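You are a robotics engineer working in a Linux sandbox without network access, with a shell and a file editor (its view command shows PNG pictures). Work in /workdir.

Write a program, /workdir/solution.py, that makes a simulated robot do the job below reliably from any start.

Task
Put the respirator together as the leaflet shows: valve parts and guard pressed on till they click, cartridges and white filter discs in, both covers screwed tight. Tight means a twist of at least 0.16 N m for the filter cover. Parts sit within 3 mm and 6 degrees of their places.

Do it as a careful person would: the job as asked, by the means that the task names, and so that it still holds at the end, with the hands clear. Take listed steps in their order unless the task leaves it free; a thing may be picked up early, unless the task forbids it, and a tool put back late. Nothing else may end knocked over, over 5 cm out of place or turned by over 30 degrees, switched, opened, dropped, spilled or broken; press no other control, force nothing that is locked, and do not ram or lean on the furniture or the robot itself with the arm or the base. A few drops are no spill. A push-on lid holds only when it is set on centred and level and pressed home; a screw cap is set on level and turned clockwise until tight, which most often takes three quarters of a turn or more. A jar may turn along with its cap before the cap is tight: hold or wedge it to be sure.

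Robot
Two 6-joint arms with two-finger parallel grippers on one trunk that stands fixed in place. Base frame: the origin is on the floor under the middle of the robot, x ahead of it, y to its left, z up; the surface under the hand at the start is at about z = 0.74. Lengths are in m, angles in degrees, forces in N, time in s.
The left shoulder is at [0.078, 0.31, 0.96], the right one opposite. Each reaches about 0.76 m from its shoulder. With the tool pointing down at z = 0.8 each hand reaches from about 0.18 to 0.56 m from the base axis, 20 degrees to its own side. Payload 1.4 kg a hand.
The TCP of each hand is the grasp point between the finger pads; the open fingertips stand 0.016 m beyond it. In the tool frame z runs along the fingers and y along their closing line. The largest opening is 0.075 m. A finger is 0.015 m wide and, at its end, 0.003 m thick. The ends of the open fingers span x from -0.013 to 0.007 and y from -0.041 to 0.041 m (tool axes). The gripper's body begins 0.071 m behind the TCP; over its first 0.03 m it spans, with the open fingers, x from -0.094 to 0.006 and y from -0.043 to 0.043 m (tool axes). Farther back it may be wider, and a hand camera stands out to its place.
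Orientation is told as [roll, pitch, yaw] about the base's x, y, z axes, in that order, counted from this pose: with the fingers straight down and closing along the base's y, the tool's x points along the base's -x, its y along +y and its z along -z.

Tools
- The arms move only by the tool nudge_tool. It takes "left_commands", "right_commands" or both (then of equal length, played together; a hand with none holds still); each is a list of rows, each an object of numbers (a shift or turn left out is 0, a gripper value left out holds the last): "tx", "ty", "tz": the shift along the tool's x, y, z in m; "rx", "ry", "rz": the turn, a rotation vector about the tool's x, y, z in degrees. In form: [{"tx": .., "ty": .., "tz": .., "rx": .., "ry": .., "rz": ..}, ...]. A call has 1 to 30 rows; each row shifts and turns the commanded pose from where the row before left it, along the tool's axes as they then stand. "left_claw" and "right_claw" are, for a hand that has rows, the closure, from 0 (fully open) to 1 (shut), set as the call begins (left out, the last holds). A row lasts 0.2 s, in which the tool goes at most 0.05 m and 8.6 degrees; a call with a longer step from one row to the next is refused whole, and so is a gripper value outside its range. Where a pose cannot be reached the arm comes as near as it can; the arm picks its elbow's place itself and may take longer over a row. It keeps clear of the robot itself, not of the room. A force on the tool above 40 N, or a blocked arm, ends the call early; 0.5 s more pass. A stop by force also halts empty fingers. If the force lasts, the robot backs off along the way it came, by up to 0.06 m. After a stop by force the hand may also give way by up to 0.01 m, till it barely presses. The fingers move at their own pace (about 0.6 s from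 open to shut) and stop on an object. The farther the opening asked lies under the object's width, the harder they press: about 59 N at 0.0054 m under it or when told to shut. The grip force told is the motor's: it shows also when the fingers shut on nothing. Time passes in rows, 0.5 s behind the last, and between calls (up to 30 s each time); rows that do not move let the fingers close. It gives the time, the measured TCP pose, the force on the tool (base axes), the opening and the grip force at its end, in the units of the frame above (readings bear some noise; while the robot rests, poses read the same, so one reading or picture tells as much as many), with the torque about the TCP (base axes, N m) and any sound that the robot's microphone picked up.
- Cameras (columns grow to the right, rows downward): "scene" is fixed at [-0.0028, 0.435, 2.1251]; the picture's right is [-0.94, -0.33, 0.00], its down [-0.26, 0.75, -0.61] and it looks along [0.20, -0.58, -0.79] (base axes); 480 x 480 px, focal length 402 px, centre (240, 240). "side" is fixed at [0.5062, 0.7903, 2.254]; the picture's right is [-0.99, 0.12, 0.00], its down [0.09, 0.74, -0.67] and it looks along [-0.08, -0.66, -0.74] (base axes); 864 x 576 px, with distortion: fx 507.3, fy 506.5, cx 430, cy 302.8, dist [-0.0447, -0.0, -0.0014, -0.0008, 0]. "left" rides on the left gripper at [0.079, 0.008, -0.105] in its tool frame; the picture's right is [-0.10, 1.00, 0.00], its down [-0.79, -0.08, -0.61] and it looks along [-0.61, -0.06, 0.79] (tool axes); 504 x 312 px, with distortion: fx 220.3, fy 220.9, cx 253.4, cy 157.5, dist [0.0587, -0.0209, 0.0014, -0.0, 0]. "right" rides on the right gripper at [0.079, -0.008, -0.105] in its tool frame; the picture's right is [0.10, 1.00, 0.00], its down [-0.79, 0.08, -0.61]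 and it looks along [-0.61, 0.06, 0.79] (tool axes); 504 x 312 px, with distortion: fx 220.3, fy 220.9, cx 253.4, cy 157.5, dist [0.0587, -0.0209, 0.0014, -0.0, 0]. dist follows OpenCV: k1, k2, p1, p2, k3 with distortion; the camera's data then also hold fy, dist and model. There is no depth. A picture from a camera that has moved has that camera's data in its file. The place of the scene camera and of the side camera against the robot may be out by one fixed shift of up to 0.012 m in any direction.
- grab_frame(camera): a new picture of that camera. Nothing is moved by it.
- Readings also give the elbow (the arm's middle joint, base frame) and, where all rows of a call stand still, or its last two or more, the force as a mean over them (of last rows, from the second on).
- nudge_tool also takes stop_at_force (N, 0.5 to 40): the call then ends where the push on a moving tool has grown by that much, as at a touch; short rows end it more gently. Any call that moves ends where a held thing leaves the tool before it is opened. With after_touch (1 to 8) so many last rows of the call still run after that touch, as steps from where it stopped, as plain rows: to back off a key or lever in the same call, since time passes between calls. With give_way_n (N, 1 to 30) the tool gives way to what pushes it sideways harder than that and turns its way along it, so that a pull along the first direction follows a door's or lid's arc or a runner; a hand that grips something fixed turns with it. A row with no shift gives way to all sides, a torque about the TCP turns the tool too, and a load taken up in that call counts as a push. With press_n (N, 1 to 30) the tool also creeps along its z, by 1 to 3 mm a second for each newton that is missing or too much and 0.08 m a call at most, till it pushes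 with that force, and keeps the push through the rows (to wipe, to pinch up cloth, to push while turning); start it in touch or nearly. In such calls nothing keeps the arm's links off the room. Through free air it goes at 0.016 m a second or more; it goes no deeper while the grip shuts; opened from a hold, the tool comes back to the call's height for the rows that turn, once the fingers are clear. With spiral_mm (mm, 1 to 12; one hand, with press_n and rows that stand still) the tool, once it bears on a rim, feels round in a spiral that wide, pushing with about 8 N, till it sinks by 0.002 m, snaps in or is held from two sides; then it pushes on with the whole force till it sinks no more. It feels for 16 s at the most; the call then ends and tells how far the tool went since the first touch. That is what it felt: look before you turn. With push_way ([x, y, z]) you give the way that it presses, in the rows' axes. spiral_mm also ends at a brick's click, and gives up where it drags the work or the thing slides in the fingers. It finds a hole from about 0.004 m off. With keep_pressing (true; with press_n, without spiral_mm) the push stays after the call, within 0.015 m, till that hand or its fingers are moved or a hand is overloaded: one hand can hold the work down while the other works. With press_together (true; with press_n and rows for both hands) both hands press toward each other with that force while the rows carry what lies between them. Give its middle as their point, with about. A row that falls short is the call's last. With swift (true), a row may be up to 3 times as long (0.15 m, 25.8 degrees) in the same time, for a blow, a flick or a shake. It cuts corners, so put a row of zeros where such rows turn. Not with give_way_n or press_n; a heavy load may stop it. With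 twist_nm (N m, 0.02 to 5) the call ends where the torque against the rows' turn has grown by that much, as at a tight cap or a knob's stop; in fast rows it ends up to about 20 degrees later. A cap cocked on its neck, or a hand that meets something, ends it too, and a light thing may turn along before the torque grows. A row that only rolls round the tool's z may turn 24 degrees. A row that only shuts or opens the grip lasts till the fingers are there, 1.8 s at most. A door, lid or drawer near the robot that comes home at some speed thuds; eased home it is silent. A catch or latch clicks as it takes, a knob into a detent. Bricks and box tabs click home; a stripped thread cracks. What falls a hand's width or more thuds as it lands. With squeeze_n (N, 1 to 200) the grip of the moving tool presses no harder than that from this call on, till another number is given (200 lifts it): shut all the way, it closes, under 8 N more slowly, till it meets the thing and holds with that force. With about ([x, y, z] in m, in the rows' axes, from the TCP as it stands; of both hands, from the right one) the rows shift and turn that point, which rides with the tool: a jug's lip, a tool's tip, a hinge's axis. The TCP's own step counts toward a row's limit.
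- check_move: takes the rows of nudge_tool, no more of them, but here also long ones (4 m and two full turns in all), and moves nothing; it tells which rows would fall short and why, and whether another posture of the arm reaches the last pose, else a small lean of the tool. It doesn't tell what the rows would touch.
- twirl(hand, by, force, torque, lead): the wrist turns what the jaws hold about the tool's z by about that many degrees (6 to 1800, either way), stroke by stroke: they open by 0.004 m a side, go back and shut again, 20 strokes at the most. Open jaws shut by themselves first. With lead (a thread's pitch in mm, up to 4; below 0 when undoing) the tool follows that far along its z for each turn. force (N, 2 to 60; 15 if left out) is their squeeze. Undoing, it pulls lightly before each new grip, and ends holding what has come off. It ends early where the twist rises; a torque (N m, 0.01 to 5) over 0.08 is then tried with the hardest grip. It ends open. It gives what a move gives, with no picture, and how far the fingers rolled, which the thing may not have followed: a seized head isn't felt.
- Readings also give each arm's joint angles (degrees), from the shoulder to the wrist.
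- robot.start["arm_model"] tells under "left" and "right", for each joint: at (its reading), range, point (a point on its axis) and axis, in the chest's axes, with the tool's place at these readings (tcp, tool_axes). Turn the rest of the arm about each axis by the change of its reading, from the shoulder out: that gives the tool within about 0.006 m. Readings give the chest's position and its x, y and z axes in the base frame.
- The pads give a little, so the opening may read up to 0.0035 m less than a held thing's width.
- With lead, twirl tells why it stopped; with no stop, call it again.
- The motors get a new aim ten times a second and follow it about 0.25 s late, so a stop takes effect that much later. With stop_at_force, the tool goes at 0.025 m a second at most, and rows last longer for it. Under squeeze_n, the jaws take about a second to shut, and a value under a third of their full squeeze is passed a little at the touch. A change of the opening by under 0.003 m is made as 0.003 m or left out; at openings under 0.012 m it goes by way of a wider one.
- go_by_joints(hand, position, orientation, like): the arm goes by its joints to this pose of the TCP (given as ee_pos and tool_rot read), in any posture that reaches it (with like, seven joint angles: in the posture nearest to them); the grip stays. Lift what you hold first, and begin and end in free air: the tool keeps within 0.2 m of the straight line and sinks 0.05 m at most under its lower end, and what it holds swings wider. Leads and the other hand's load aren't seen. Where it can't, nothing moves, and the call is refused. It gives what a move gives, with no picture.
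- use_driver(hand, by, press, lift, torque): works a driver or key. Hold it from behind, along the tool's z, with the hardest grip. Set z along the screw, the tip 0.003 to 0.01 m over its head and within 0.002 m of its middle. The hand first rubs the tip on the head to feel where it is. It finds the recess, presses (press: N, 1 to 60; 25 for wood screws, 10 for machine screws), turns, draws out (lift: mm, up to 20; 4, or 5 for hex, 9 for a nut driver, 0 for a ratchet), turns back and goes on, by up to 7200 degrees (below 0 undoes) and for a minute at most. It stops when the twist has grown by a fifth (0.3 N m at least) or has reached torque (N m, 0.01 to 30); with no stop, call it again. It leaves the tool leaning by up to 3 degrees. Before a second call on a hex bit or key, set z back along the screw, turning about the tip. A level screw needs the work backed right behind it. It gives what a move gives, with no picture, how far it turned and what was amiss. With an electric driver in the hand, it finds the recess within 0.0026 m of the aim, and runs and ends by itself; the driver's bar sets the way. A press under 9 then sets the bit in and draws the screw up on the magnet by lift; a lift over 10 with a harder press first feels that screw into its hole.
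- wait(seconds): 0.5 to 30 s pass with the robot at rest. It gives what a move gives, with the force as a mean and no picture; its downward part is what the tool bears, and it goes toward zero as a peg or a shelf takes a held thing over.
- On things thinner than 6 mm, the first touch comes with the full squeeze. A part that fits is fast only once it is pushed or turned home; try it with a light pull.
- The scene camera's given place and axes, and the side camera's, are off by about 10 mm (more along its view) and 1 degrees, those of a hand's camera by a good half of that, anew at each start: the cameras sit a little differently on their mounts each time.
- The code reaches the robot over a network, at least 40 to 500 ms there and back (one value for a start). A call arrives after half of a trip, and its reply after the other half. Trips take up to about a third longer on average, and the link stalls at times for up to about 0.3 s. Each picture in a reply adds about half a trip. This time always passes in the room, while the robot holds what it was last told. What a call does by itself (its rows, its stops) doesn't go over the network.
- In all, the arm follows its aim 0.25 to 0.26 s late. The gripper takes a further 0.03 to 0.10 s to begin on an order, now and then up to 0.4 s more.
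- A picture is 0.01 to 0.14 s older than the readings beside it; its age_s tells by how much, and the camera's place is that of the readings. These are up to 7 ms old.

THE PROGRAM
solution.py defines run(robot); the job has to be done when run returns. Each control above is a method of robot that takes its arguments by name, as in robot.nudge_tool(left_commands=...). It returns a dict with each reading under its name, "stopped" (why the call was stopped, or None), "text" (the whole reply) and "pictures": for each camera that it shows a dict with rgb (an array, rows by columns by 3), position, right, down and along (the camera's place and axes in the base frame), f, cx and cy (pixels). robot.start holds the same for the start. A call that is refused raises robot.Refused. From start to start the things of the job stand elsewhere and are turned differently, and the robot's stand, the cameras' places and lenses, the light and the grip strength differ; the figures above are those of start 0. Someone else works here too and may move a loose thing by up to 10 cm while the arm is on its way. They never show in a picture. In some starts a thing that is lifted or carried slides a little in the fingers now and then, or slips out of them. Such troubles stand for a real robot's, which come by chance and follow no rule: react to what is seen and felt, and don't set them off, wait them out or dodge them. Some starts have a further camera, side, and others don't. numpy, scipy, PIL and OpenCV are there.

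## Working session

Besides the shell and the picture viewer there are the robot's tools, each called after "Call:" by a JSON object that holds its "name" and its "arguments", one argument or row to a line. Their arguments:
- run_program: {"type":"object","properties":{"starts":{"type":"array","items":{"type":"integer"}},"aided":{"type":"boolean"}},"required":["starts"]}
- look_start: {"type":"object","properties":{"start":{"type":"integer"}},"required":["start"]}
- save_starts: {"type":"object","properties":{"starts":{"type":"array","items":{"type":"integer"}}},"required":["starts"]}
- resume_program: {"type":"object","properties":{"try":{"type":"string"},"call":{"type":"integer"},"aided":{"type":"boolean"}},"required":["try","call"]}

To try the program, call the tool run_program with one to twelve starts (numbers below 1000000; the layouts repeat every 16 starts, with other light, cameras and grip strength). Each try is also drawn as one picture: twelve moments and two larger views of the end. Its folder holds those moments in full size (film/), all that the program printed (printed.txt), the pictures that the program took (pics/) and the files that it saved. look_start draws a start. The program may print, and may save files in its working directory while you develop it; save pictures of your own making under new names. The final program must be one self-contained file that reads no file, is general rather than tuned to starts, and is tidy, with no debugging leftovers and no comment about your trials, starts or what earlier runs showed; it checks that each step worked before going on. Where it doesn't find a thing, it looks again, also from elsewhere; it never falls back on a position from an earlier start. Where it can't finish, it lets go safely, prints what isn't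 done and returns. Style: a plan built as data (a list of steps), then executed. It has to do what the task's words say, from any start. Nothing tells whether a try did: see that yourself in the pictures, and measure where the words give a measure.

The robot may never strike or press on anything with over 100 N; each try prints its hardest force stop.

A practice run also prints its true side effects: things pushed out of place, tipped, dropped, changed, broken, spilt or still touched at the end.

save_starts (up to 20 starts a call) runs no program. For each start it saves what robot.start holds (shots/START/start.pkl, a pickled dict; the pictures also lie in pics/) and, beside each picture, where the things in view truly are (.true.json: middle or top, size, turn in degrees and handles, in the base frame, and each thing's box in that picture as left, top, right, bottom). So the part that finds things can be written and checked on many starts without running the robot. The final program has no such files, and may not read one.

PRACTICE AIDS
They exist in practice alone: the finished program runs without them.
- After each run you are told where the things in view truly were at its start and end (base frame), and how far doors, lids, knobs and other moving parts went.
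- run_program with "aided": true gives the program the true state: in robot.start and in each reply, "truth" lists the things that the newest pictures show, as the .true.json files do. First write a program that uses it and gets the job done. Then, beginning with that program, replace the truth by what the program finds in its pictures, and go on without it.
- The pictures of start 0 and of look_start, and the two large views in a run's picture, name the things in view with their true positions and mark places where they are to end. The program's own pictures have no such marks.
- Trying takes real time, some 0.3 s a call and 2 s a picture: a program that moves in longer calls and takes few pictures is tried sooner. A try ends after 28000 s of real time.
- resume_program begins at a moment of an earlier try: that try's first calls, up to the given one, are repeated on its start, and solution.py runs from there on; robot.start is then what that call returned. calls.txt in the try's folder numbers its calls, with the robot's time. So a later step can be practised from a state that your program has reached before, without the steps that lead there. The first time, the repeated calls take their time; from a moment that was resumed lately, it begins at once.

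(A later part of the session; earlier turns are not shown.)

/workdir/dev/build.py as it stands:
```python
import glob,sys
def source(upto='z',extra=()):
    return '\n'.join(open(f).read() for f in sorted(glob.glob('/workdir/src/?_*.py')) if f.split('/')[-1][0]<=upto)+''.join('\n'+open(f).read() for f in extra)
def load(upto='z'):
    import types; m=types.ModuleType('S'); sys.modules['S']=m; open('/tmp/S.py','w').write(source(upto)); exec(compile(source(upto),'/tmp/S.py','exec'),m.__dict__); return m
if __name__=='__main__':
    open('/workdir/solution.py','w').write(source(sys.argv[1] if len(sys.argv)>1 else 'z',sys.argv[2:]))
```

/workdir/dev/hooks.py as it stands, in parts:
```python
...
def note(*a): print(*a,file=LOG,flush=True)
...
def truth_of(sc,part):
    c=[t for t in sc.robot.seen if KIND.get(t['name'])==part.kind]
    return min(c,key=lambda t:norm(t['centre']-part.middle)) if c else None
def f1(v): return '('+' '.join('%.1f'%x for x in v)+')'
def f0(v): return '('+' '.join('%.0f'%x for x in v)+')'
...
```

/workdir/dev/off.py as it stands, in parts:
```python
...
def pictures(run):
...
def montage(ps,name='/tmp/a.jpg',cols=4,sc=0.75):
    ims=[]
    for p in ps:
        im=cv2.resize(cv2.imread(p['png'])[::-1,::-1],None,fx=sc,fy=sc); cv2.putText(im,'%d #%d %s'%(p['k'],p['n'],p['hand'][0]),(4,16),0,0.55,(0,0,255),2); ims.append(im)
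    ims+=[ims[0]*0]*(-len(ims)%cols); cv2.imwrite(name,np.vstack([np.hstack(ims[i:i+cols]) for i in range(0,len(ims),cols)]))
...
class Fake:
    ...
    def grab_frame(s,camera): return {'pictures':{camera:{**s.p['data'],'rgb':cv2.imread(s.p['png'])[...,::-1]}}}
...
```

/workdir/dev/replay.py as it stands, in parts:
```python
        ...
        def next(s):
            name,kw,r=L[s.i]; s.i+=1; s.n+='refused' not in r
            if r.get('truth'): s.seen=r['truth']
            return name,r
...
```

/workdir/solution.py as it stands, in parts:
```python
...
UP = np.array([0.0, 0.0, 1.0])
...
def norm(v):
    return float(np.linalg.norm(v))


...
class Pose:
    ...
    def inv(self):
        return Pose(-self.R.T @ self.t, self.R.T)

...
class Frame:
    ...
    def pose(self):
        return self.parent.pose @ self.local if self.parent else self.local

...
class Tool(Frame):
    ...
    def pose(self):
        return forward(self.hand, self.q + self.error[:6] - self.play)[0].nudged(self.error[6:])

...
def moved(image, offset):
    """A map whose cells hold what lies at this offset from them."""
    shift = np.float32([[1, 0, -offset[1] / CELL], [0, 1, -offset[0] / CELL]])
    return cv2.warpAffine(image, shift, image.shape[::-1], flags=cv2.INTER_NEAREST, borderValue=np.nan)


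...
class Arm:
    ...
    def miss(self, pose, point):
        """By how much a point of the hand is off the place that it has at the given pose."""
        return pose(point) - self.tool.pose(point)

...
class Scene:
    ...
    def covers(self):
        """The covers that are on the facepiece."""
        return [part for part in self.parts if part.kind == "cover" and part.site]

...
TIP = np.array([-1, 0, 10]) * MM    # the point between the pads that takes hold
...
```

```bash
cd /workdir && cp solution.py /tmp/solution_054.py && OMP_NUM_THREADS=1 python3 - <<'E'
import sys; sys.path.insert(0,'dev')
from off import *
sel=[]
for s in (84,85,86,87,98,99,104,105,108,109,110,111):
    p=pictures('054_start%d'%s)[-2]; p['k']=s; sel.append(p)
montage(sel,cols=4,sc=0.64)
E
OMP_NUM_THREADS=1 python3 dev/off.py 054_start86
```

```text
72#57l(304,59,825)17 106#86l(466,85,857)16 155#130l(377,141,814)16 185#158l(461,84,867)17 235#204l(313,-35,838)17 276#242l(464,85,870)16 334#297l(417,18,873)14 364#326l(372,-48,873)7 389#349l(502,152,816)22 420#379l(402,49,862)24 474#431r(270,213,815)21 506#461r(382,-45,856)21 568#521l(293,397,823)15 601#553l(400,51,871)11 638#589r(490,-93,831)8 675#625r(381,-45,867)8 744#693l(365,310,813)14 776#724l(402,49,868)13 919#863r(358,-220,811)12 950#893r(380,-45,865)9 990#932l(501,345,837)13 1039#981l(403,50,874)12 1084#1025r(520,-217,834)8 1131#1071r(382,-44,874)7 1224#1162l(407,132,870)78 1234#1172l(402,86,853)78 1256#1194r(385,-42,856)4 1416#1351l(445,112,868)78 1419#1354l(440,81,862)78 1433#1368r(378,-43,872)4 1500#1433r(330,-94,854)74 1505#1438r(351,-71,842)74 1531#1464l(442,28,859)6 1589#1521l(402,164,793)9 1612#1544l(422,55,872)13 1769#1699l(403,168,837)12 1823#1753l(423,56,873)11 1922#1850l(433,139,870)78 1926#1854l(427,108,860)78 1939#1867r(369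,-21,873)11 2133#2059l(366,-24,857)10 2146#2072l(403,178,790)8 2170#2096r(369,-25,868)8 2249#2174l(404,176,837)13 2305#2230l(365,-25,866)11 2373#2297l(429,138,869)78 2381#2305l(421,91,857)78 2410#2334r(376,-25,856)12 2584#2506l(469,106,868)71 2590#2512l(457,60,857)71 2614#2536r(363,-21,849)2 2670#2591l(319,49,868)78 2676#2597l(351,12,856)78 2698#2619r(475,-39,855)12 2961#2880r(481,-114,862)70 2967#2886r(474,-68,847)70 3011#2930l(381,8,855)3 3075#2993r(459,-129,860)76 3083#3001r(459,-82,842)76 3093#3011l(386,14,874)4 3176#3093r(414,9,849)8 3188#3105r(382,-52,854)10 3212#3129l(402,127,870)78 3216#3133l(400,97,859)78 3230#3147r(386,-49,872)4 3291#3207r(357,-112,855)74 3296#3212r(368,-82,842)75 3321#3237l(409,46,850)3 3492#3407l(402,167,790)10 3513#3428l(402,43,872)13 3579#3494l(403,167,835)13 3627#3542l(401,45,872)11 3702#3616r(366,-117,854)75 3708#3622r(378,-72,837)75 3731#3645l(402,43,858)2 3909#3822r(345,-106,854)74 3916#3829r(365,-64,837)74 3939#3852l(409,45,850)3 4122#4034l(402,168,789)10 4146#4058l(400,46,869)13 4212#4124l(407,166,835)13 4272#4183l(400,45,870)11 4347#4258l(414,126,866)78 4351#4262l(406,96,861)78 4366#4277r(371,-46,872)3 4570#4480l(371,-50,856)10 4583#4493l(402,170,791)10 4605#4515r(374,-50,866)8 4672#4582l(399,167,836)13 4719#4628l(370,-52,874)11 4797#4706l(404,124,869)78 4801#4710l(397,94,861)78 4823#4732r(381,-49,854)5 5016#4924r(348,-117,852)74 5019#4927r(359,-88,841)74 5041#4949l(408,36,861)3
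```

View /tmp/a.jpg

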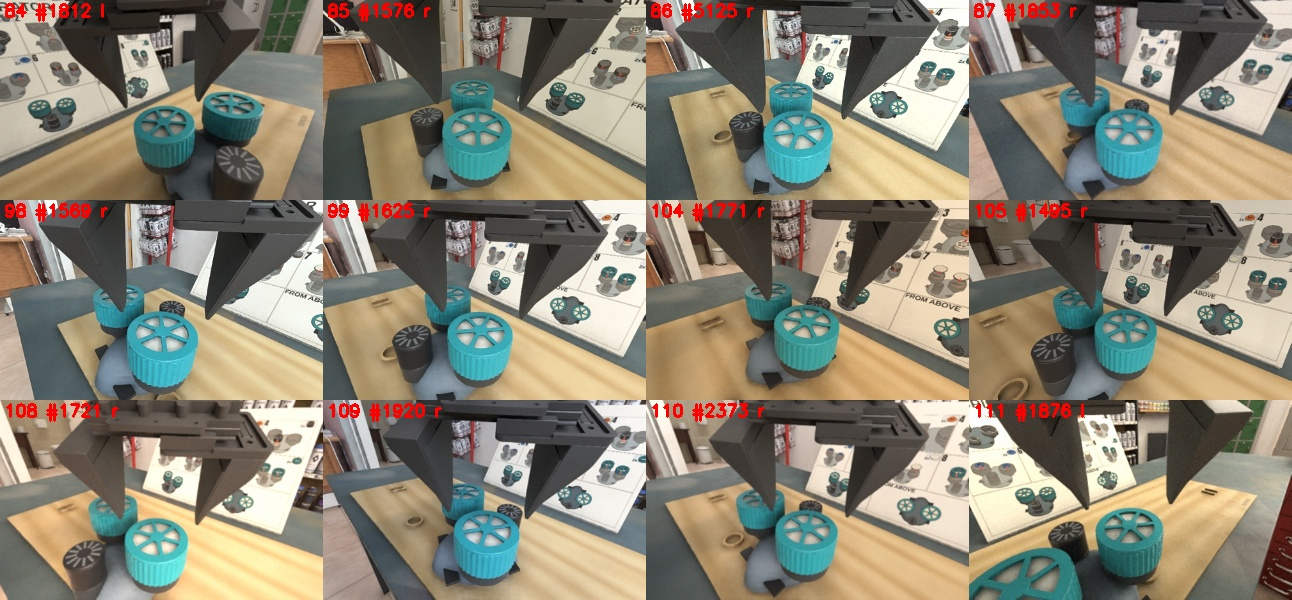

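```bash
cd /workdir && OMP_NUM_THREADS=1 python3 - <<'E'
import sys; sys.path.insert(0,'dev')
from off import *
P=pictures('054_start86')
sel=[p for p in P if 1155<p['n']<1375]
last=None
for p in sel:
    t=p['tool']; hd=np.degrees(np.arctan2(-t.R[1,0]+t.R[1,2],-t.R[0,0]+t.R[0,2]))
    print('%d%s(%d,%d,%d)h%d'%(p['n'],p['hand'][0],*(t.t*1000),hd),end=' ')
pick=[p for i,p in enumerate(sel) if p['hand']=='left' and p['n'] in(1168,1172,1177) or p['hand']=='right' and i+1<len(sel) and sel[i+1]['n']-p['n']>8]
montage(pick[:16],cols=4,sc=0.64)
E
echo; awk '$1>1300 && $1<1345' runs/054_start86/calls.txt | awk '{printf "%s:%s:%s ",$1,$2,substr($4,1,2)}'
```

```text
1158r(384,-42,909)h127 1162l(407,132,870)h-93 1169l(404,104,863)h-93 1172l(402,86,853)h-93 1178r(384,-40,881)h126 1180r(384,-40,881)h126 1183r(387,-40,880)h125 1194r(385,-42,856)h128 1208r(386,-40,883)h125 1212r(384,-43,876)h126 1216r(386,-41,876)h125 1228r(386,-41,853)h127 1242r(387,-42,882)h125 1246r(385,-43,876)h126 1249r(386,-42,876)h126 1259r(385,-42,853)h127 1273r(386,-42,881)h125 1277r(385,-42,874)h126 1280r(386,-42,875)h125 1289r(385,-42,850)h127 1303r(386,-41,879)h125 1307r(384,-42,874)h126 1311r(385,-42,874)h125 1315r(385,-42,874)h125 1325r(385,-43,851)h127 1346r(380,-39,910)h127 1351l(445,112,868)h-99 1354l(440,81,862)h-100 1358l(439,65,858)h-100 1365r(376,-41,877)h126 1368r(378,-43,872)h126 1371r(378,-42,872)h126 
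1301:1484.9:nu 1302:1486.0:wa 1303:1486.1:gr 1304:1487.0:go 1305:1487.8:go 1306:1488.9:wa 1307:1489.0:gr 1308:1489.9:go 1309:1490.7:go 1310:1491.8:wa 1311:1491.8:gr 1312:1492.7:go 1313:1493.5:go 1314:1494.6:wa 1315:1494.6:gr 1316:1495.6:go 1317:1496.3:go 1318:1497.1:go 1319:1497.9:go 1320:1498.7:go 1321:1499.5:go 1322:1500.3:go 1323:1501.1:go 1324:1502.2:wa 1325:1502.2:gr 1326:1505.3:nu 1327:1506.7:nu 1328:1508.1:nu 1329:1511.7:nu 1330:1512.5:go 1331:1515.2:nu 1332:1516.0:go 1333:1516.7:go 1334:1519.5:nu 1335:1520.9:nu 1336:1521.9:go 1337:1525.5:wa 1338:1527.0:nu 1339:1529.2:nu 1340:1531.2:nu 1341:1533.6:nu 1342:1535.8:nu 1343:1543.6:nu 1344:1547.6:nu 
```

View /tmp/a.jpg

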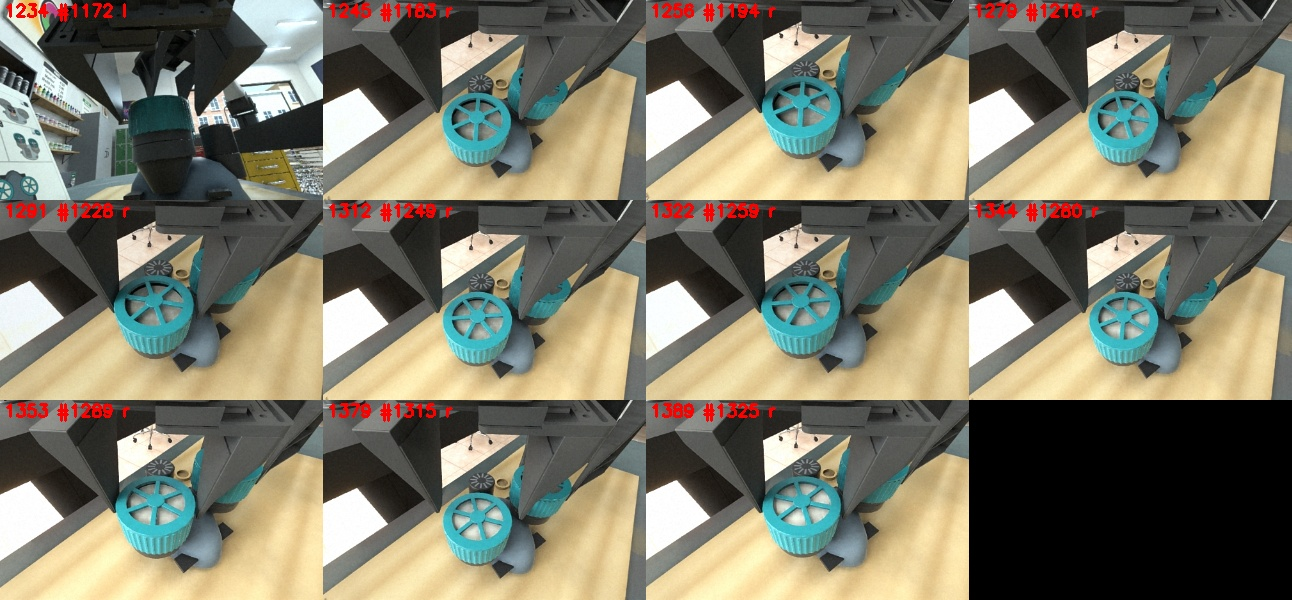

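```bash
cd /workdir && cat > dev/x_hard.py <<'E'
PLAN=[s for s in PLAN if s.skill is not check_whites]
BARE_OFF=3.2
_tw=twist
def twist(s,g,angle,*a,**k):
    sc=s.arm.scene; b=s.holder.tool.pose; p=s.arm.tool.pose; r=_tw(s,g,angle,*a,**k)
    if any(r) or a:
        L=sc.robot.log; rep=next(x[2] for x in L[::-1] if x[0]=='nudge_tool')
        sc.robot.grab_frame(camera=s.arm.hand); f=truth_of(sc,sc.face)
        note('>> #%d detail'%sc.robot.n,'Tz %.2f'%rep[s.arm.hand+'_torque'][2],'holder moved(tool axes)',f1(-1000*s.holder.miss(b,TIP)@b.R),'turner moved',f1(1000*(s.arm.tool.pose(TIP)-p(TIP))),'face',f and (f['centre'],f['yaw'],f['tilt']),'covers',[(t['centre'],t['yaw']) for t in sc.robot.seen if 'cover' in t['name']])
    return r
_st=steady
def steady(h):
    _st(h); sc=h.scene; f=truth_of(sc,sc.face); note('>> #%d steady w%.1f'%(sc.robot.n,1000*h.tool.opening),'covers in fork frame',[f0(1000*(h.tool.pose.inv()(c.pose(UP*0.02))-TIP)) for c in sc.covers if norm(c.pose.t-h.tool.pose.t)<0.06],'face',f and (f['centre'],f['yaw']))
AGAIN=[0]
_done=done
def done(sc,step):
    if step is PLAN[-1] and _done(sc,step) and AGAIN[0]<3:
        sc.covers[AGAIN[0]%2].tight=False; AGAIN[0]+=1
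    return _done(sc,step)
E
python3 dev/build.py z dev/hooks.py dev/x_hard.py && python3 -c "import ast;ast.parse(open('solution.py').read())"
```

```text
(no output)
```

Call:
{"name": "run_program", "arguments": {
  "starts": [86,88,89,110],
  "aided": true
}}

```text
start 86: the program ran to its end; ended at 2040 s after 1713 calls; force stops 0; side effects: none; picture: runs/055_start86/film.png
truly, at the start (base frame, m): respirator facepiece middle [0.471, 0.035, 0.787], turned -177.0 degrees; filter cartridge middle [0.296, 0.385, 0.759], turned 176.0 degrees; white filter disc middle [0.368, 0.311, 0.758], turned -91.0 degrees; filter cartridge middle [0.49, -0.09, 0.761], turned -90.0 degrees; white filter disc middle [0.362, -0.219, 0.758], turned -91.0 degrees; valve seat middle [0.309, 0.068, 0.759], turned 170.0 degrees; orange valve disc middle [0.381, 0.144, 0.754], turned 175.0 degrees; valve guard middle [0.319, -0.028, 0.765], turned -91.0 degrees; blue valve disc middle [0.268, 0.221, 0.754], turned 87.0 degrees; filter cover middle [0.503, 0.345, 0.765], turned -19.0 degrees; blue valve disc middle [0.509, 0.154, 0.754], turned 132.0 degrees; filter cover middle [0.521, -0.218, 0.765], turned 83.0 degrees; respirator board middle [0.415, 0.046, 0.748], turned -91.0 degrees
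truly, at the end (base frame, m): respirator facepiece middle [0.368, -0.022, 0.787], turned 106.0 degrees; filter cartridge middle [0.372, -0.071, 0.827], turned -28.0 degrees; white filter disc middle [0.373, -0.073, 0.843], turned 86.0 degrees; filter cartridge middle [0.346, 0.02, 0.827], turned 135.0 degrees; white filter disc middle [0.346, 0.018, 0.843], turned 144.0 degrees; valve seat middle [0.418, -0.008, 0.811], turned 108.0 degrees; orange valve disc middle [0.418, -0.008, 0.821], turned 96.0 degrees; valve guard middle [0.418, -0.008, 0.815], turned -144.0 degrees; blue valve disc middle [0.345, 0.021, 0.808], turned -95.0 degrees; filter cover middle [0.372, -0.071, 0.834], turned 151.0 degrees; blue valve disc middle [0.372, -0.071, 0.808], turned -32.0 degrees; filter cover middle [0.345, 0.021, 0.834], turned -35.0 degrees
At 1722 s, screw the other cover tight: the fork has lost the cover
At 1748 s, screw the other cover tight: the filter cover has moved
At 1854 s, screw the other cover tight: the facepiece had to be moved for the hands to get at the cover
The respirator is put together.

start 88: the program ran to its end; ended at 2384 s after 2084 calls; force stops 0; side effects: none; picture: runs/055_start88/film.png
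truly, at the start (base frame, m): respirator facepiece middle [0.443, -0.118, 0.787], turned -178.0 degrees; filter cartridge middle [0.52, 0.127, 0.761], turned -48.0 degrees; white filter disc middle [0.37, 0.165, 0.758], turned -90.0 degrees; filter cartridge middle [0.277, -0.37, 0.761], turned 174.0 degrees; white filter disc middle [0.37, -0.365, 0.758], turned -90.0 degrees; valve seat middle [0.325, -0.025, 0.761], turned -90.0 degrees; orange valve disc middle [0.32, -0.1, 0.754], turned -90.0 degrees; valve guard middle [0.325, -0.175, 0.765], turned -90.0 degrees; blue valve disc middle [0.299, -0.243, 0.754], turned 105.0 degrees; filter cover middle [0.534, 0.25, 0.762], turned 47.0 degrees; blue valve disc middle [0.577, -0.078, 0.752], turned 105.0 degrees; filter cover middle [0.566, -0.422, 0.762], turned 96.0 degrees; respirator board middle [0.42, -0.1, 0.748], turned -90.0 degrees
truly, at the end (base frame, m): respirator facepiece middle [0.426, -0.005, 0.787], turned 51.0 degrees; filter cartridge middle [0.448, 0.039, 0.827], turned -115.0 degrees; white filter disc middle [0.447, 0.039, 0.843], turned -176.0 degrees; filter cartridge middle [0.388, -0.036, 0.827], turned 176.0 degrees; white filter disc middle [0.386, -0.033, 0.843], turned -99.0 degrees; valve seat middle [0.467, -0.037, 0.811], turned 123.0 degrees; valve guard middle [0.467, -0.037, 0.815], turned 134.0 degrees; blue valve disc middle [0.388, -0.036, 0.808], turned 17.0 degrees; filter cover middle [0.449, 0.039, 0.834], turned -34.0 degrees; blue valve disc middle [0.449, 0.039, 0.808], turned 124.0 degrees; filter cover middle [0.388, -0.036, 0.834], turned 79.0 degrees; respirator board middle [0.42, -0.1, 0.748], turned -90.0 degrees
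At 1385 s, set one cover on: the filter cover does not go into its place
The respirator is put together.

start 89: the program ran to its end; ended at 2560 s after 1598 calls; force stops 0; side effects: none; picture: runs/055_start89/film.png
truly, at the start (base frame, m): respirator facepiece middle [0.431, -0.092, 0.787], turned -89.0 degrees; filter cartridge middle [0.504, 0.068, 0.761], turned 151.0 degrees; white filter disc middle [0.328, 0.171, 0.758], turned -89.0 degrees; filter cartridge middle [0.244, -0.281, 0.761], turned 140.0 degrees; white filter disc middle [0.338, -0.359, 0.758], turned -89.0 degrees; valve seat middle [0.299, -0.048, 0.759], turned 4.0 degrees; orange valve disc middle [0.283, -0.095, 0.754], turned -89.0 degrees; valve guard middle [0.289, -0.169, 0.765], turned -89.0 degrees; blue valve disc middle [0.391, 0.027, 0.754], turned 73.0 degrees; filter cover middle [0.316, 0.31, 0.757], turned -143.0 degrees; blue valve disc middle [0.195, -0.2, 0.746], turned 128.0 degrees; filter cover middle [0.293, -0.473, 0.757], turned 118.0 degrees; respirator board middle [0.383, -0.093, 0.748], turned -89.0 degrees; respirator leaflet middle [0.657, -0.117, 0.873], turned -89.0 degrees
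truly, at the end (base frame, m): respirator facepiece middle [0.365, -0.065, 0.787], turned -130.0 degrees; filter cartridge middle [0.404, -0.035, 0.827], turned 71.0 degrees; white filter disc middle [0.404, -0.037, 0.843], turned -159.0 degrees; filter cartridge middle [0.341, -0.108, 0.827], turned 143.0 degrees; white filter disc middle [0.344, -0.11, 0.843], turned -99.0 degrees; valve seat middle [0.326, -0.032, 0.811], turned -51.0 degrees; orange valve disc middle [0.326, -0.032, 0.821], turned -152.0 degrees; valve guard middle [0.326, -0.032, 0.815], turned -147.0 degrees; filter cover middle [0.404, -0.035, 0.834], turned 148.0 degrees; blue valve disc middle [0.342, -0.109, 0.808], turned 108.0 degrees; filter cover middle [0.342, -0.109, 0.834], turned 132.0 degrees; respirator board middle [0.383, -0.093, 0.748], turned -89.0 degrees
At 802 s, put one cartridge in: the right arm stopped: right hand out of reach, approached as far as the arm can
The respirator is put together.

start 110: the program ran to its end; ended at 2037 s after 1593 calls; force stops 0; side effects: none; picture: runs/055_start110/film.png
truly, at the start (base frame, m): respirator facepiece middle [0.481, -0.027, 0.787], turned -171.0 degrees; filter cartridge middle [0.266, 0.094, 0.758], turned 89.0 degrees; white filter disc middle [0.389, 0.224, 0.758], turned -93.0 degrees; filter cartridge middle [0.507, -0.193, 0.761], turned -98.0 degrees; white filter disc middle [0.362, -0.306, 0.758], turned -93.0 degrees; valve seat middle [0.334, 0.036, 0.761], turned -93.0 degrees; orange valve disc middle [0.326, -0.038, 0.754], turned -93.0 degrees; valve guard middle [0.311, -0.126, 0.765], turned 162.0 degrees; blue valve disc middle [0.377, -0.221, 0.754], turned 71.0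 degrees; filter cover middle [0.48, 0.217, 0.765], turned -58.0 degrees; blue valve disc middle [0.549, -0.282, 0.754], turned 82.0 degrees; filter cover middle [0.301, -0.21, 0.765], turned -111.0 degrees; respirator board middle [0.426, -0.044, 0.748], turned -93.0 degrees; respirator leaflet middle [0.712, -0.12, 0.873], turned -91.0 degrees
truly, at the end (base frame, m): respirator facepiece middle [0.391, -0.027, 0.787], turned 61.0 degrees; filter cartridge middle [0.405, 0.021, 0.827], turned 20.0 degrees; white filter disc middle [0.405, 0.019, 0.843], turned -161.0 degrees; filter cartridge middle [0.359, -0.065, 0.827], turned -118.0 degrees; white filter disc middle [0.36, -0.065, 0.843], turned -98.0 degrees; valve seat middle [0.437, -0.051, 0.811], turned 147.0 degrees; orange valve disc middle [0.437, -0.051, 0.821], turned 166.0 degrees; valve guard middle [0.437, -0.051, 0.815], turned 56.0 degrees; blue valve disc middle [0.405, 0.02, 0.808], turned 63.0 degrees; filter cover middle [0.405, 0.02, 0.834], turned -127.0 degrees; blue valve disc middle [0.359, -0.064, 0.808], turned 69.0 degrees; filter cover middle [0.359, -0.064, 0.834], turned -138.0 degrees
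The respirator is put together.
```

```bash
cd /workdir; ls; ls src dev; cmp /tmp/solution_054.py solution.py; diff -rq /tmp/src_054 src; wc -l /tmp/solution_054.py; ls runs | tail -8
```

```text
dev
pics
runs
shots
solution.py
src
start0
dev:
D.pkl
a.png
an1.py
an2.py
ba.py
ba1.py
ba2.pkl
ba2.py
bias.py
bl.py
build.py
cal.py
cal.sh
cal2.sh
cam0.py
contr.py
contr2.py
crop.py
dl.py
dump.py
e0.png
e1.png
e2.png
e3.png
e4.png
e5.png
ed.py
fg.py
fing.pkl
fing.py
fing2.py
hooks.py
ikv.py
ikv2.py
ikv3.py
ikv4.py
ikv5.py
ikv6.py
jq.py
kfit.py
kin.py
kin0.py
lag.py
lg.sh
lib0.py
m1.py
m_left.png
m_right.png
mk.py
mont.py
mv.py
off.py
ov.py
p_ik.py
rel.py
replay.py
res.py
show.py
slips.py
t.py
t19.py
t23.py
t31.py
t32.py
t36.py
t37.py
t38.py
t39.py
t40.py
t41.py
t42.py
t43.py
t44.py
t45.py
t46.py
t47.py
t48.py
t49.py
t50.py
t51.py
t52.py
t53.py
t54.py
t55.py
t56.py
t57.py
t58.py
t59.py
t60.py
t61.py
t62.py
t63.py
t64.py
t65.py
t66.py
t67.py
t68.py
t69.py
t70.py
t71.py
t72.py
t73.py
t74.py
t75.py
t76.py
t77.py
t78.py
t79.py
t80.py
t81.py
t82.py
t83.py
t84.py
t85.py
t86.py
t87.py
t88.py
t89.py
t_det.py
t_det2.py
t_ekf.py
t_face.py
t_plan.py
t_reach.py
t_ring.py
t_str.py
t_sur.py
tg.sh
v1.py
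v2.py
v3.py
v4.py
wh.py
wh2.py
wh3.py
wh4.py
x1.py
x2.py
x3.py
x_drop.py
x_far.py
x_far2.py
x_hard.py
x_hop.py
x_land.py
x_play.py
x_six.py
x_snap.py
x_undo.py
xlib.py
zoom1.py

src:
a_geom.py
b_shapes.py
c_filter.py
d_sight.py
e_find.py
f_move.py
g_scene.py
h_plan.py
i_job.py
2214 /tmp/solution_054.py
054_start86
054_start87
054_start98
054_start99
055_start110
055_start86
055_start88
055_start89cmp: EOF on ‘/tmp/solution_054.py’ after byte 111176, line 2214
```

```bash
cd /workdir; for s in 86 88 89 110; do echo "=== $s"; grep -E '^(>>|!!)' runs/055_start$s/log.txt | grep -E 'detail|steady|twist|stroke|!!' | cut -c1-200 | tail -40; done
```

```text
=== 86
>> #1148 stroke right lean 4 162 deg, turned 690 fork 76 t=1273 real=1584
>> #1176 twist {'twist_nm': 0.3} asked -162 got -38 (True, False) fork -1.6
>> #1177 detail Tz -0.09 holder moved(tool axes) (0.3 1.6 -0.0) turner moved (-2.2 0.0 -0.3) face ([0.375, 0.014, 0.787], -111.0, 0) covers [([0.402, 0.055, 0.839], -108.0), ([0.367, -0.035, 0.834], 1
>> #1179 twist {'twist_nm': 0.5} asked -14 got -4 (True, False) fork -5.0
>> #1180 detail Tz 0.01 holder moved(tool axes) (0.7 5.0 -0.5) turner moved (-1.0 1.2 0.0) face ([0.377, 0.015, 0.787], -115.0, 0) covers [([0.407, 0.054, 0.839], -109.0), ([0.366, -0.033, 0.834], 104
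>> #1182 steady w67.3 covers in fork frame ['(-7 0 11)'] face ([0.377, 0.015, 0.787], -115.0)
>> #1220 steady w68.5 covers in fork frame ['(3 0 9)'] face ([0.377, 0.015, 0.787], -115.0)
>> #1220 stroke left lean 0 162 deg, turned 44 fork 76 t=1373 real=1716
>> #1252 stroke left lean 0 162 deg, turned 205 fork 76 t=1408 real=1784
>> #1281 stroke left lean 0 162 deg, turned 366 fork 76 t=1443 real=1853
>> #1313 stroke left lean 0 162 deg, turned 528 fork 76 t=1481 real=1928
>> #1343 stroke left lean 0 162 deg, turned 689 fork 76 t=1517 real=2000
>> #1366 twist {'twist_nm': 0.3} asked -162 got -46 (True, False) fork -6.5
>> #1367 detail Tz -0.07 holder moved(tool axes) (-0.9 6.5 1.3) turner moved (4.5 -2.0 0.3) face ([0.373, 0.019, 0.787], -124.0, 0) covers [([0.409, 0.053, 0.834], -79.0), ([0.355, -0.027, 0.834], 95.
>> #1369 twist {'twist_nm': 0.5} asked -14 got -11 (False, np.True_) fork -7.6
>> #1370 detail Tz 0.44 holder moved(tool axes) (-0.7 7.6 0.9) turner moved (5.0 -0.8 -0.3) face ([0.374, 0.026, 0.787], -135.0, 0) covers [([0.415, 0.053, 0.834], -90.0), ([0.347, -0.016, 0.834], 85.
>> #1372 steady w67.0 covers in fork frame ['(3 -6 10)'] face ([0.374, 0.026, 0.787], -135.0)
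>> #1403 steady w67.3 covers in fork frame ['(-0 -0 9)'] face ([0.374, 0.026, 0.787], -134.0)
>> #1403 stroke left lean 4 162 deg, turned 720 fork 76 t=1604 real=2119
>> #1427 twist {'twist_nm': 0.3} asked -162 got -10 (True, np.True_) fork -11.5
>> #1428 detail Tz -0.02 holder moved(tool axes) (-1.0 11.5 1.2) turner moved (-0.5 -3.0 0.1) face ([0.369, 0.03, 0.788], -145.0, 1) covers [([0.414, 0.05, 0.834], -100.0), ([0.336, -0.005, 0.835], 74
>> #1430 steady w67.8 covers in fork frame ['(1 -3 7)'] face ([0.369, 0.03, 0.788], -145.0)
>> #1466 steady w68.0 covers in fork frame ['(1 -0 9)'] face ([0.369, 0.03, 0.787], -145.0)
>> #1466 stroke right lean 0 54 deg, turned 720 fork 70 t=1690 real=2215
>> #1487 steady w38.9 covers in fork frame ['(10 7 -11)'] face ([0.398, 0.004, 0.791], 162.0)
>> #1494 stroke right lean 0 54 deg, turned 773 fork 70 t=1722 real=2275
!! #1494 stroke: the fork has lost the cover
!! #1494 tighten: the fork has lost the cover
!! #1505 tighten: the filter cover has moved
!! #1583 tighten: the facepiece had to be moved for the hands to get at the cover
>> #1603 steady w68.2 covers in fork frame ['(1 -0 8)'] face ([0.368, -0.02, 0.787], 121.0)
>> #1603 stroke left lean 12 162 deg, turned 773 fork 76 t=1894 real=2452
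>> #1623 twist {'twist_nm': 0.3} asked -162 got -10 (True, np.True_) fork -9.4
>> #1624 detail Tz -0.12 holder moved(tool axes) (1.9 9.4 1.3) turner moved (2.2 0.9 0.2) face ([0.364, -0.024, 0.787], 111.0, 0) covers [([0.372, -0.072, 0.834], 156.0), ([0.338, 0.017, 0.834], -30.0
>> #1626 steady w69.7 covers in fork frame ['(-2 -3 2)'] face ([0.364, -0.024, 0.787], 111.0)
>> #1659 steady w68.3 covers in fork frame ['(1 0 8)'] face ([0.365, -0.024, 0.787], 111.0)
>> #1659 stroke right lean 0 162 deg, turned 720 fork 76 t=1977 real=2556
>> #1694 twist {'twist_nm': 0.3} asked -162 got -5 (True, np.True_) fork -7.0
>> #1695 detail Tz -0.02 holder moved(tool axes) (-0.1 7.0 0.6) turner moved (-0.2 1.0 0.5) face ([0.369, -0.023, 0.787], 106.0, 0) covers [([0.372, -0.071, 0.834], 151.0), ([0.346, 0.021, 0.834], -35
>> #1697 steady w68.3 covers in fork frame ['(1 -2 7)'] face ([0.368, -0.022, 0.787], 106.0)
=== 88
!! #1306 lower_in: the filter cover does not go into its place
!! #1306 fit: the filter cover does not go into its place
>> #1543 steady w68.4 covers in fork frame ['(-6 -1 7)'] face ([0.44, -0.004, 0.787], 102.0)
>> #1543 stroke left lean 4 162 deg, turned 44 fork 76 t=1649 real=2168
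>> #1576 stroke left lean 4 162 deg, turned 206 fork 76 t=1685 real=2232
>> #1606 stroke left lean 4 162 deg, turned 367 fork 76 t=1723 real=2308
>> #1638 stroke left lean 4 162 deg, turned 528 fork 76 t=1763 real=2390
>> #1666 stroke left lean 4 162 deg, turned 690 fork 76 t=1800 real=2465
>> #1688 twist {'twist_nm': 0.3} asked -162 got -42 (True, np.True_) fork -10.3
>> #1689 detail Tz -0.24 holder moved(tool axes) (0.7 10.3 2.6) turner moved (10.5 -1.0 -0.5) face ([0.44, -0.006, 0.787], 90.0, 0) covers [([0.43, 0.042, 0.834], 6.0), ([0.43, -0.054, 0.839], 92.0)]
>> #1691 steady w69.5 covers in fork frame ['(-7 -0 2)'] face ([0.44, -0.006, 0.787], 90.0)
>> #1722 steady w68.0 covers in fork frame ['(1 -0 8)'] face ([0.44, -0.007, 0.787], 90.0)
>> #1722 stroke right lean 0 162 deg, turned 44 fork 76 t=1891 real=2586
>> #1757 stroke right lean 0 162 deg, turned 205 fork 76 t=1929 real=2666
>> #1786 stroke right lean 0 162 deg, turned 367 fork 76 t=1966 real=2745
>> #1815 stroke right lean 0 162 deg, turned 529 fork 76 t=2003 real=2819
>> #1842 stroke right lean 0 162 deg, turned 690 fork 76 t=2039 real=2889
>> #1864 twist {'twist_nm': 0.3} asked -162 got -55 (True, False) fork -3.6
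>> #1865 detail Tz -0.18 holder moved(tool axes) (1.4 3.6 -0.7) turner moved (-4.0 -1.5 -0.6) face ([0.44, -0.012, 0.787], 83.0, 0) covers [([0.436, 0.037, 0.834], -1.0), ([0.424, -0.058, 0.834], 111.
>> #1867 twist {'twist_nm': 0.5} asked -14 got -3 (True, False) fork -3.8
>> #1868 detail Tz -0.02 holder moved(tool axes) (0.4 3.8 -0.1) turner moved (-1.3 1.6 0.0) face ([0.442, -0.011, 0.787], 80.0, 0) covers [([0.44, 0.038, 0.834], -4.0), ([0.423, -0.057, 0.834], 108.0)
>> #1870 steady w67.3 covers in fork frame ['(-3 -4 12)'] face ([0.441, -0.011, 0.787], 80.0)
>> #1903 steady w68.0 covers in fork frame ['(-1 -0 9)'] face ([0.441, -0.011, 0.787], 80.0)
>> #1903 stroke left lean 0 162 deg, turned 720 fork 76 t=2134 real=3012
>> #1926 twist {'twist_nm': 0.3} asked -162 got -13 (True, np.True_) fork -14.5
>> #1927 detail Tz -0.08 holder moved(tool axes) (-2.6 14.5 4.0) turner moved (4.0 -1.6 0.3) face ([0.434, -0.013, 0.787], 68.0, 0) covers [([0.443, 0.036, 0.834], -17.0), ([0.407, -0.053, 0.834], 96.
>> #1929 steady w68.4 covers in fork frame ['(3 -2 4)'] face ([0.434, -0.013, 0.787], 68.0)
>> #1969 steady w68.0 covers in fork frame ['(4 -0 8)'] face ([0.435, -0.013, 0.787], 68.0)
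>> #1969 stroke right lean 4 162 deg, turned 720 fork 76 t=2227 real=3125
>> #2000 twist {'twist_nm': 0.3} asked -162 got -1 (True, False) fork -3.1
>> #2001 detail Tz -0.06 holder moved(tool axes) (0.7 3.1 -0.4) turner moved (-1.3 4.8 0.1) face ([0.433, -0.006, 0.787], 67.0, 0) covers [([0.443, 0.042, 0.834], -18.0), ([0.405, -0.047, 0.834], 95.0
>> #2003 twist {'twist_nm': 0.5} asked -14 got -4 (True, False) fork -1.5
>> #2004 detail Tz -0.02 holder moved(tool axes) (-0.1 1.5 -0.2) turner moved (-1.9 2.4 0.3) face ([0.435, -0.007, 0.787], 62.0, 0) covers [([0.448, 0.04, 0.834], -23.0), ([0.404, -0.045, 0.834], 90.0
>> #2006 steady w68.8 covers in fork frame ['(5 0 5)'] face ([0.435, -0.007, 0.787], 62.0)
>> #2039 steady w68.0 covers in fork frame ['(-1 -1 9)'] face ([0.435, -0.005, 0.787], 64.0)
>> #2039 stroke left lean 0 162 deg, turned 720 fork 76 t=2324 real=3254
>> #2064 twist {'twist_nm': 0.3} asked -162 got -13 (True, np.True_) fork -14.5
>> #2065 detail Tz -0.08 holder moved(tool axes) (-2.1 14.5 2.8) turner moved (2.8 -3.6 0.7) face ([0.426, -0.005, 0.787], 51.0, 0) covers [([0.449, 0.039, 0.834], -34.0), ([0.388, -0.035, 0.834], 79.
>> #2067 steady w68.4 covers in fork frame ['(2 -4 3)'] face ([0.426, -0.005, 0.787], 51.0)
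=== 89
!! #523 fit: the right arm stopped: right hand out of reach, approached as far as the arm can
>> #1040 steady w68.2 covers in fork frame ['(-4 -0 7)'] face ([0.374, -0.079, 0.787], -81.0)
>> #1040 stroke left lean 4 162 deg, turned 44 fork 76 t=1613 real=1660
>> #1071 stroke left lean 4 162 deg, turned 205 fork 76 t=1658 real=1752
>> #1103 stroke left lean 4 162 deg, turned 366 fork 76 t=1709 real=1856
>> #1138 stroke left lean 4 162 deg, turned 528 fork 76 t=1762 real=1966
>> #1166 stroke left lean 4 162 deg, turned 689 fork 76 t=1808 real=2054
>> #1189 twist {'twist_nm': 0.3} asked -162 got -40 (True, False) fork -4.5
>> #1190 detail Tz -0.14 holder moved(tool axes) (1.3 4.5 0.9) turner moved (5.1 -2.1 -0.7) face ([0.372, -0.079, 0.787], -89.0, 0) covers [([0.381, -0.031, 0.834], -171.0), ([0.382, -0.127, 0.839], 1
>> #1192 twist {'twist_nm': 0.5} asked -14 got -10 (False, np.True_) fork -7.9
>> #1193 detail Tz 0.57 holder moved(tool axes) (1.2 7.9 1.9) turner moved (6.9 -1.9 -0.2) face ([0.371, -0.078, 0.787], -99.0, 0) covers [([0.389, -0.032, 0.834], 179.0), ([0.374, -0.127, 0.839], 125
>> #1195 steady w70.1 covers in fork frame ['(-7 -5 -2)'] face ([0.371, -0.078, 0.787], -99.0)
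>> #1233 steady w68.2 covers in fork frame ['(0 -0 9)'] face ([0.372, -0.078, 0.787], -99.0)
>> #1233 stroke right lean 0 162 deg, turned 44 fork 76 t=1935 real=2210
>> #1261 stroke right lean 0 162 deg, turned 205 fork 76 t=1977 real=2295
>> #1290 stroke right lean 0 162 deg, turned 367 fork 76 t=2025 real=2390
>> #1320 stroke right lean 0 162 deg, turned 529 fork 76 t=2074 real=2487
>> #1349 stroke right lean 0 162 deg, turned 690 fork 76 t=2121 real=2579
>> #1374 twist {'twist_nm': 0.3} asked -162 got -35 (True, False) fork -0.8
>> #1375 detail Tz -0.13 holder moved(tool axes) (0.3 0.8 -0.0) turner moved (-1.4 0.8 -0.1) face ([0.372, -0.08, 0.787], -102.0, 0) covers [([0.392, -0.036, 0.834], 177.0), ([0.373, -0.13, 0.834], 16
>> #1377 twist {'twist_nm': 0.5} asked -14 got -9 (True, False) fork -6.0
>> #1378 detail Tz 0.01 holder moved(tool axes) (0.5 6.0 -0.4) turner moved (-2.3 3.1 -0.1) face ([0.375, -0.077, 0.787], -107.0, 0) covers [([0.398, -0.034, 0.834], 171.0), ([0.371, -0.126, 0.834], 1
>> #1380 steady w68.6 covers in fork frame ['(-2 -2 8)'] face ([0.374, -0.077, 0.787], -107.0)
>> #1421 steady w68.4 covers in fork frame ['(4 2 9)'] face ([0.375, -0.078, 0.787], -106.0)
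>> #1421 stroke left lean 4 162 deg, turned 720 fork 76 t=2251 real=2749
>> #1449 twist {'twist_nm': 0.3} asked -162 got -12 (True, np.True_) fork -14.7
>> #1450 detail Tz 0.00 holder moved(tool axes) (-0.3 14.7 2.5) turner moved (1.4 -2.7 -0.2) face ([0.367, -0.075, 0.787], -118.0, 0) covers [([0.399, -0.037, 0.834], 161.0), ([0.355, -0.122, 0.834], 
>> #1452 steady w69.6 covers in fork frame ['(2 -1 5)'] face ([0.368, -0.075, 0.787], -118.0)
>> #1486 steady w68.2 covers in fork frame ['(2 0 9)'] face ([0.368, -0.075, 0.787], -118.0)
>> #1486 stroke right lean 4 162 deg, turned 720 fork 76 t=2366 real=2898
>> #1509 twist {'twist_nm': 0.3} asked -162 got -3 (True, False) fork -3.1
>> #1510 detail Tz -0.03 holder moved(tool axes) (-0.0 3.1 -0.2) turner moved (-1.4 4.1 0.0) face ([0.368, -0.071, 0.787], -121.0, 0) covers [([0.401, -0.035, 0.834], 157.0), ([0.352, -0.118, 0.834], 
>> #1512 twist {'twist_nm': 0.5} asked -14 got -4 (True, False) fork -1.0
>> #1513 detail Tz -0.02 holder moved(tool axes) (0.2 1.0 -0.1) turner moved (-0.9 1.3 0.1) face ([0.37, -0.071, 0.787], -124.0, 0) covers [([0.405, -0.037, 0.834], 154.0), ([0.351, -0.116, 0.834], 13
>> #1515 steady w68.4 covers in fork frame ['(2 -2 6)'] face ([0.37, -0.07, 0.787], -124.0)
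>> #1553 steady w69.4 covers in fork frame ['(3 0 8)'] face ([0.37, -0.069, 0.787], -122.0)
>> #1553 stroke left lean 4 162 deg, turned 720 fork 76 t=2485 real=3043
>> #1579 twist {'twist_nm': 0.3} asked -162 got -9 (True, np.True_) fork -9.7
>> #1580 detail Tz -0.03 holder moved(tool axes) (-1.7 9.7 2.1) turner moved (1.3 -2.2 0.7) face ([0.365, -0.065, 0.787], -130.0, 1) covers [([0.405, -0.035, 0.834], 148.0), ([0.343, -0.108, 0.835], 1
>> #1582 steady w69.4 covers in fork frame ['(4 -2 6)'] face ([0.365, -0.065, 0.787], -130.0)
=== 110
>> #1054 steady w68.0 covers in fork frame ['(-5 -0 8)'] face ([0.396, -0.032, 0.787], 100.0)
>> #1054 stroke left lean 4 162 deg, turned 44 fork 76 t=1266 real=1487
>> #1084 stroke left lean 4 162 deg, turned 205 fork 76 t=1302 real=1556
>> #1120 stroke left lean 4 162 deg, turned 366 fork 76 t=1347 real=1637
>> #1150 stroke left lean 4 162 deg, turned 528 fork 76 t=1388 real=1713
>> #1177 stroke left lean 4 162 deg, turned 689 fork 76 t=1425 real=1785
>> #1202 twist {'twist_nm': 0.3} asked -162 got -31 (True, False) fork -0.2
>> #1203 detail Tz -0.07 holder moved(tool axes) (0.0 0.2 -0.0) turner moved (1.0 0.3 -0.1) face ([0.393, -0.031, 0.787], 97.0, 0) covers [([0.376, 0.015, 0.834], -85.0), ([0.389, -0.08, 0.839], -145.
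>> #1205 twist {'twist_nm': 0.5} asked -14 got -11 (False, True) fork -4.1
>> #1206 detail Tz 0.39 holder moved(tool axes) (0.3 4.1 1.2) turner moved (2.8 0.3 0.0) face ([0.391, -0.031, 0.787], 91.0, 0) covers [([0.38, 0.016, 0.834], -97.0), ([0.382, -0.08, 0.839], -150.0)]
>> #1208 steady w68.3 covers in fork frame ['(-7 -6 6)'] face ([0.392, -0.032, 0.787], 92.0)
>> #1239 steady w68.2 covers in fork frame ['(2 0 8)'] face ([0.392, -0.032, 0.787], 92.0)
>> #1239 stroke right lean 0 162 deg, turned 44 fork 76 t=1526 real=1918
>> #1268 stroke right lean 0 162 deg, turned 205 fork 76 t=1562 real=1990
>> #1297 stroke right lean 0 162 deg, turned 366 fork 76 t=1601 real=2057
>> #1328 stroke right lean 0 162 deg, turned 527 fork 76 t=1642 real=2127
>> #1361 stroke right lean 0 162 deg, turned 689 fork 76 t=1685 real=2201
>> #1383 twist {'twist_nm': 0.3} asked -162 got -28 (True, False) fork -0.1
>> #1384 detail Tz -0.04 holder moved(tool axes) (-0.1 0.1 -0.1) turner moved (-0.5 2.0 -0.0) face ([0.394, -0.033, 0.787], 90.0, 0) covers [([0.384, 0.015, 0.834], -98.0), ([0.384, -0.081, 0.834], -1
>> #1386 twist {'twist_nm': 0.5} asked -14 got -11 (False, True) fork -4.6
>> #1387 detail Tz 0.41 holder moved(tool axes) (0.6 4.6 -0.3) turner moved (-2.1 3.6 0.2) face ([0.395, -0.03, 0.787], 85.0, 0) covers [([0.389, 0.019, 0.834], -103.0), ([0.381, -0.077, 0.834], -114.
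>> #1389 steady w68.7 covers in fork frame ['(0 -3 4)'] face ([0.395, -0.03, 0.787], 85.0)
>> #1424 steady w68.3 covers in fork frame ['(-0 -0 9)'] face ([0.395, -0.03, 0.787], 85.0)
>> #1424 stroke left lean 0 162 deg, turned 720 fork 76 t=1787 real=2333
>> #1452 twist {'twist_nm': 0.3} asked -162 got -9 (True, np.True_) fork -8.6
>> #1453 detail Tz -0.18 holder moved(tool axes) (-0.2 8.6 2.7) turner moved (4.1 1.0 0.0) face ([0.391, -0.029, 0.787], 76.0, 0) covers [([0.392, 0.02, 0.834], -112.0), ([0.369, -0.073, 0.834], -123.
>> #1455 steady w68.2 covers in fork frame ['(-1 -4 8)'] face ([0.391, -0.029, 0.787], 76.0)
>> #1489 steady w68.5 covers in fork frame ['(5 1 9)'] face ([0.391, -0.029, 0.787], 77.0)
>> #1489 stroke right lean 0 162 deg, turned 720 fork 76 t=1884 real=2460
>> #1513 twist {'twist_nm': 0.3} asked -162 got -6 (True, False) fork -4.9
>> #1514 detail Tz -0.13 holder moved(tool axes) (1.4 4.9 -0.6) turner moved (-0.2 6.1 0.3) face ([0.395, -0.025, 0.787], 71.0, 0) covers [([0.4, 0.024, 0.834], -117.0), ([0.369, -0.067, 0.834], -128.
>> #1516 twist {'twist_nm': 0.5} asked -14 got -3 (True, False) fork -2.6
>> #1517 detail Tz -0.06 holder moved(tool axes) (0.6 2.6 -0.3) turner moved (-0.0 2.0 0.3) face ([0.396, -0.023, 0.787], 68.0, 0) covers [([0.404, 0.025, 0.834], -120.0), ([0.369, -0.064, 0.834], -13
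>> #1519 steady w69.5 covers in fork frame ['(5 -2 2)'] face ([0.396, -0.023, 0.787], 69.0)
>> #1551 steady w69.2 covers in fork frame ['(0 -0 7)'] face ([0.396, -0.022, 0.787], 69.0)
>> #1551 stroke left lean 0 162 deg, turned 720 fork 76 t=1978 real=2580
>> #1574 twist {'twist_nm': 0.3} asked -162 got -7 (True, np.True_) fork -8.5
>> #1575 detail Tz -0.05 holder moved(tool axes) (-1.1 8.5 2.4) turner moved (2.5 -4.3 -0.1) face ([0.391, -0.026, 0.788], 62.0, 1) covers [([0.405, 0.021, 0.834], -127.0), ([0.36, -0.063, 0.835], -13
>> #1577 steady w69.4 covers in fork frame ['(2 -1 1)'] face ([0.391, -0.026, 0.788], 62.0)
```

```bash
cd /workdir; cp /tmp/solution_054.py solution.py; cmp /tmp/solution_054.py solution.py && echo same; python3 -c "import ast;ast.parse(open('solution.py').read());print('ok')"; grep -nE 'open\(|pickle|truth|imwrite|savez|np\.load|\.save\(|import ' solution.py; echo ---; grep -nE 'print\(' solution.py; echo ---; grep -niE 'trial|start [0-9]|earlier run|debug|todo|xxx|practice' solution.py; python3 -m pyflakes solution.py 2>&1 | head
```

```text
same
ok
8:from collections import namedtuple
9:from itertools import product
11:import cv2
12:import numpy as np
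13:from scipy.ndimage import gaussian_filter1d
14:from scipy.spatial import cKDTree
15:from scipy.spatial.transform import Rotation
---
2192:        print(f"At {scene.reply['time']:.0f} s, {text}: {trouble}")
2214:    print("Not done: " + "; ".join(left) if left else "The respirator is put together.")
---
python3.13: No module named pyflakes
```

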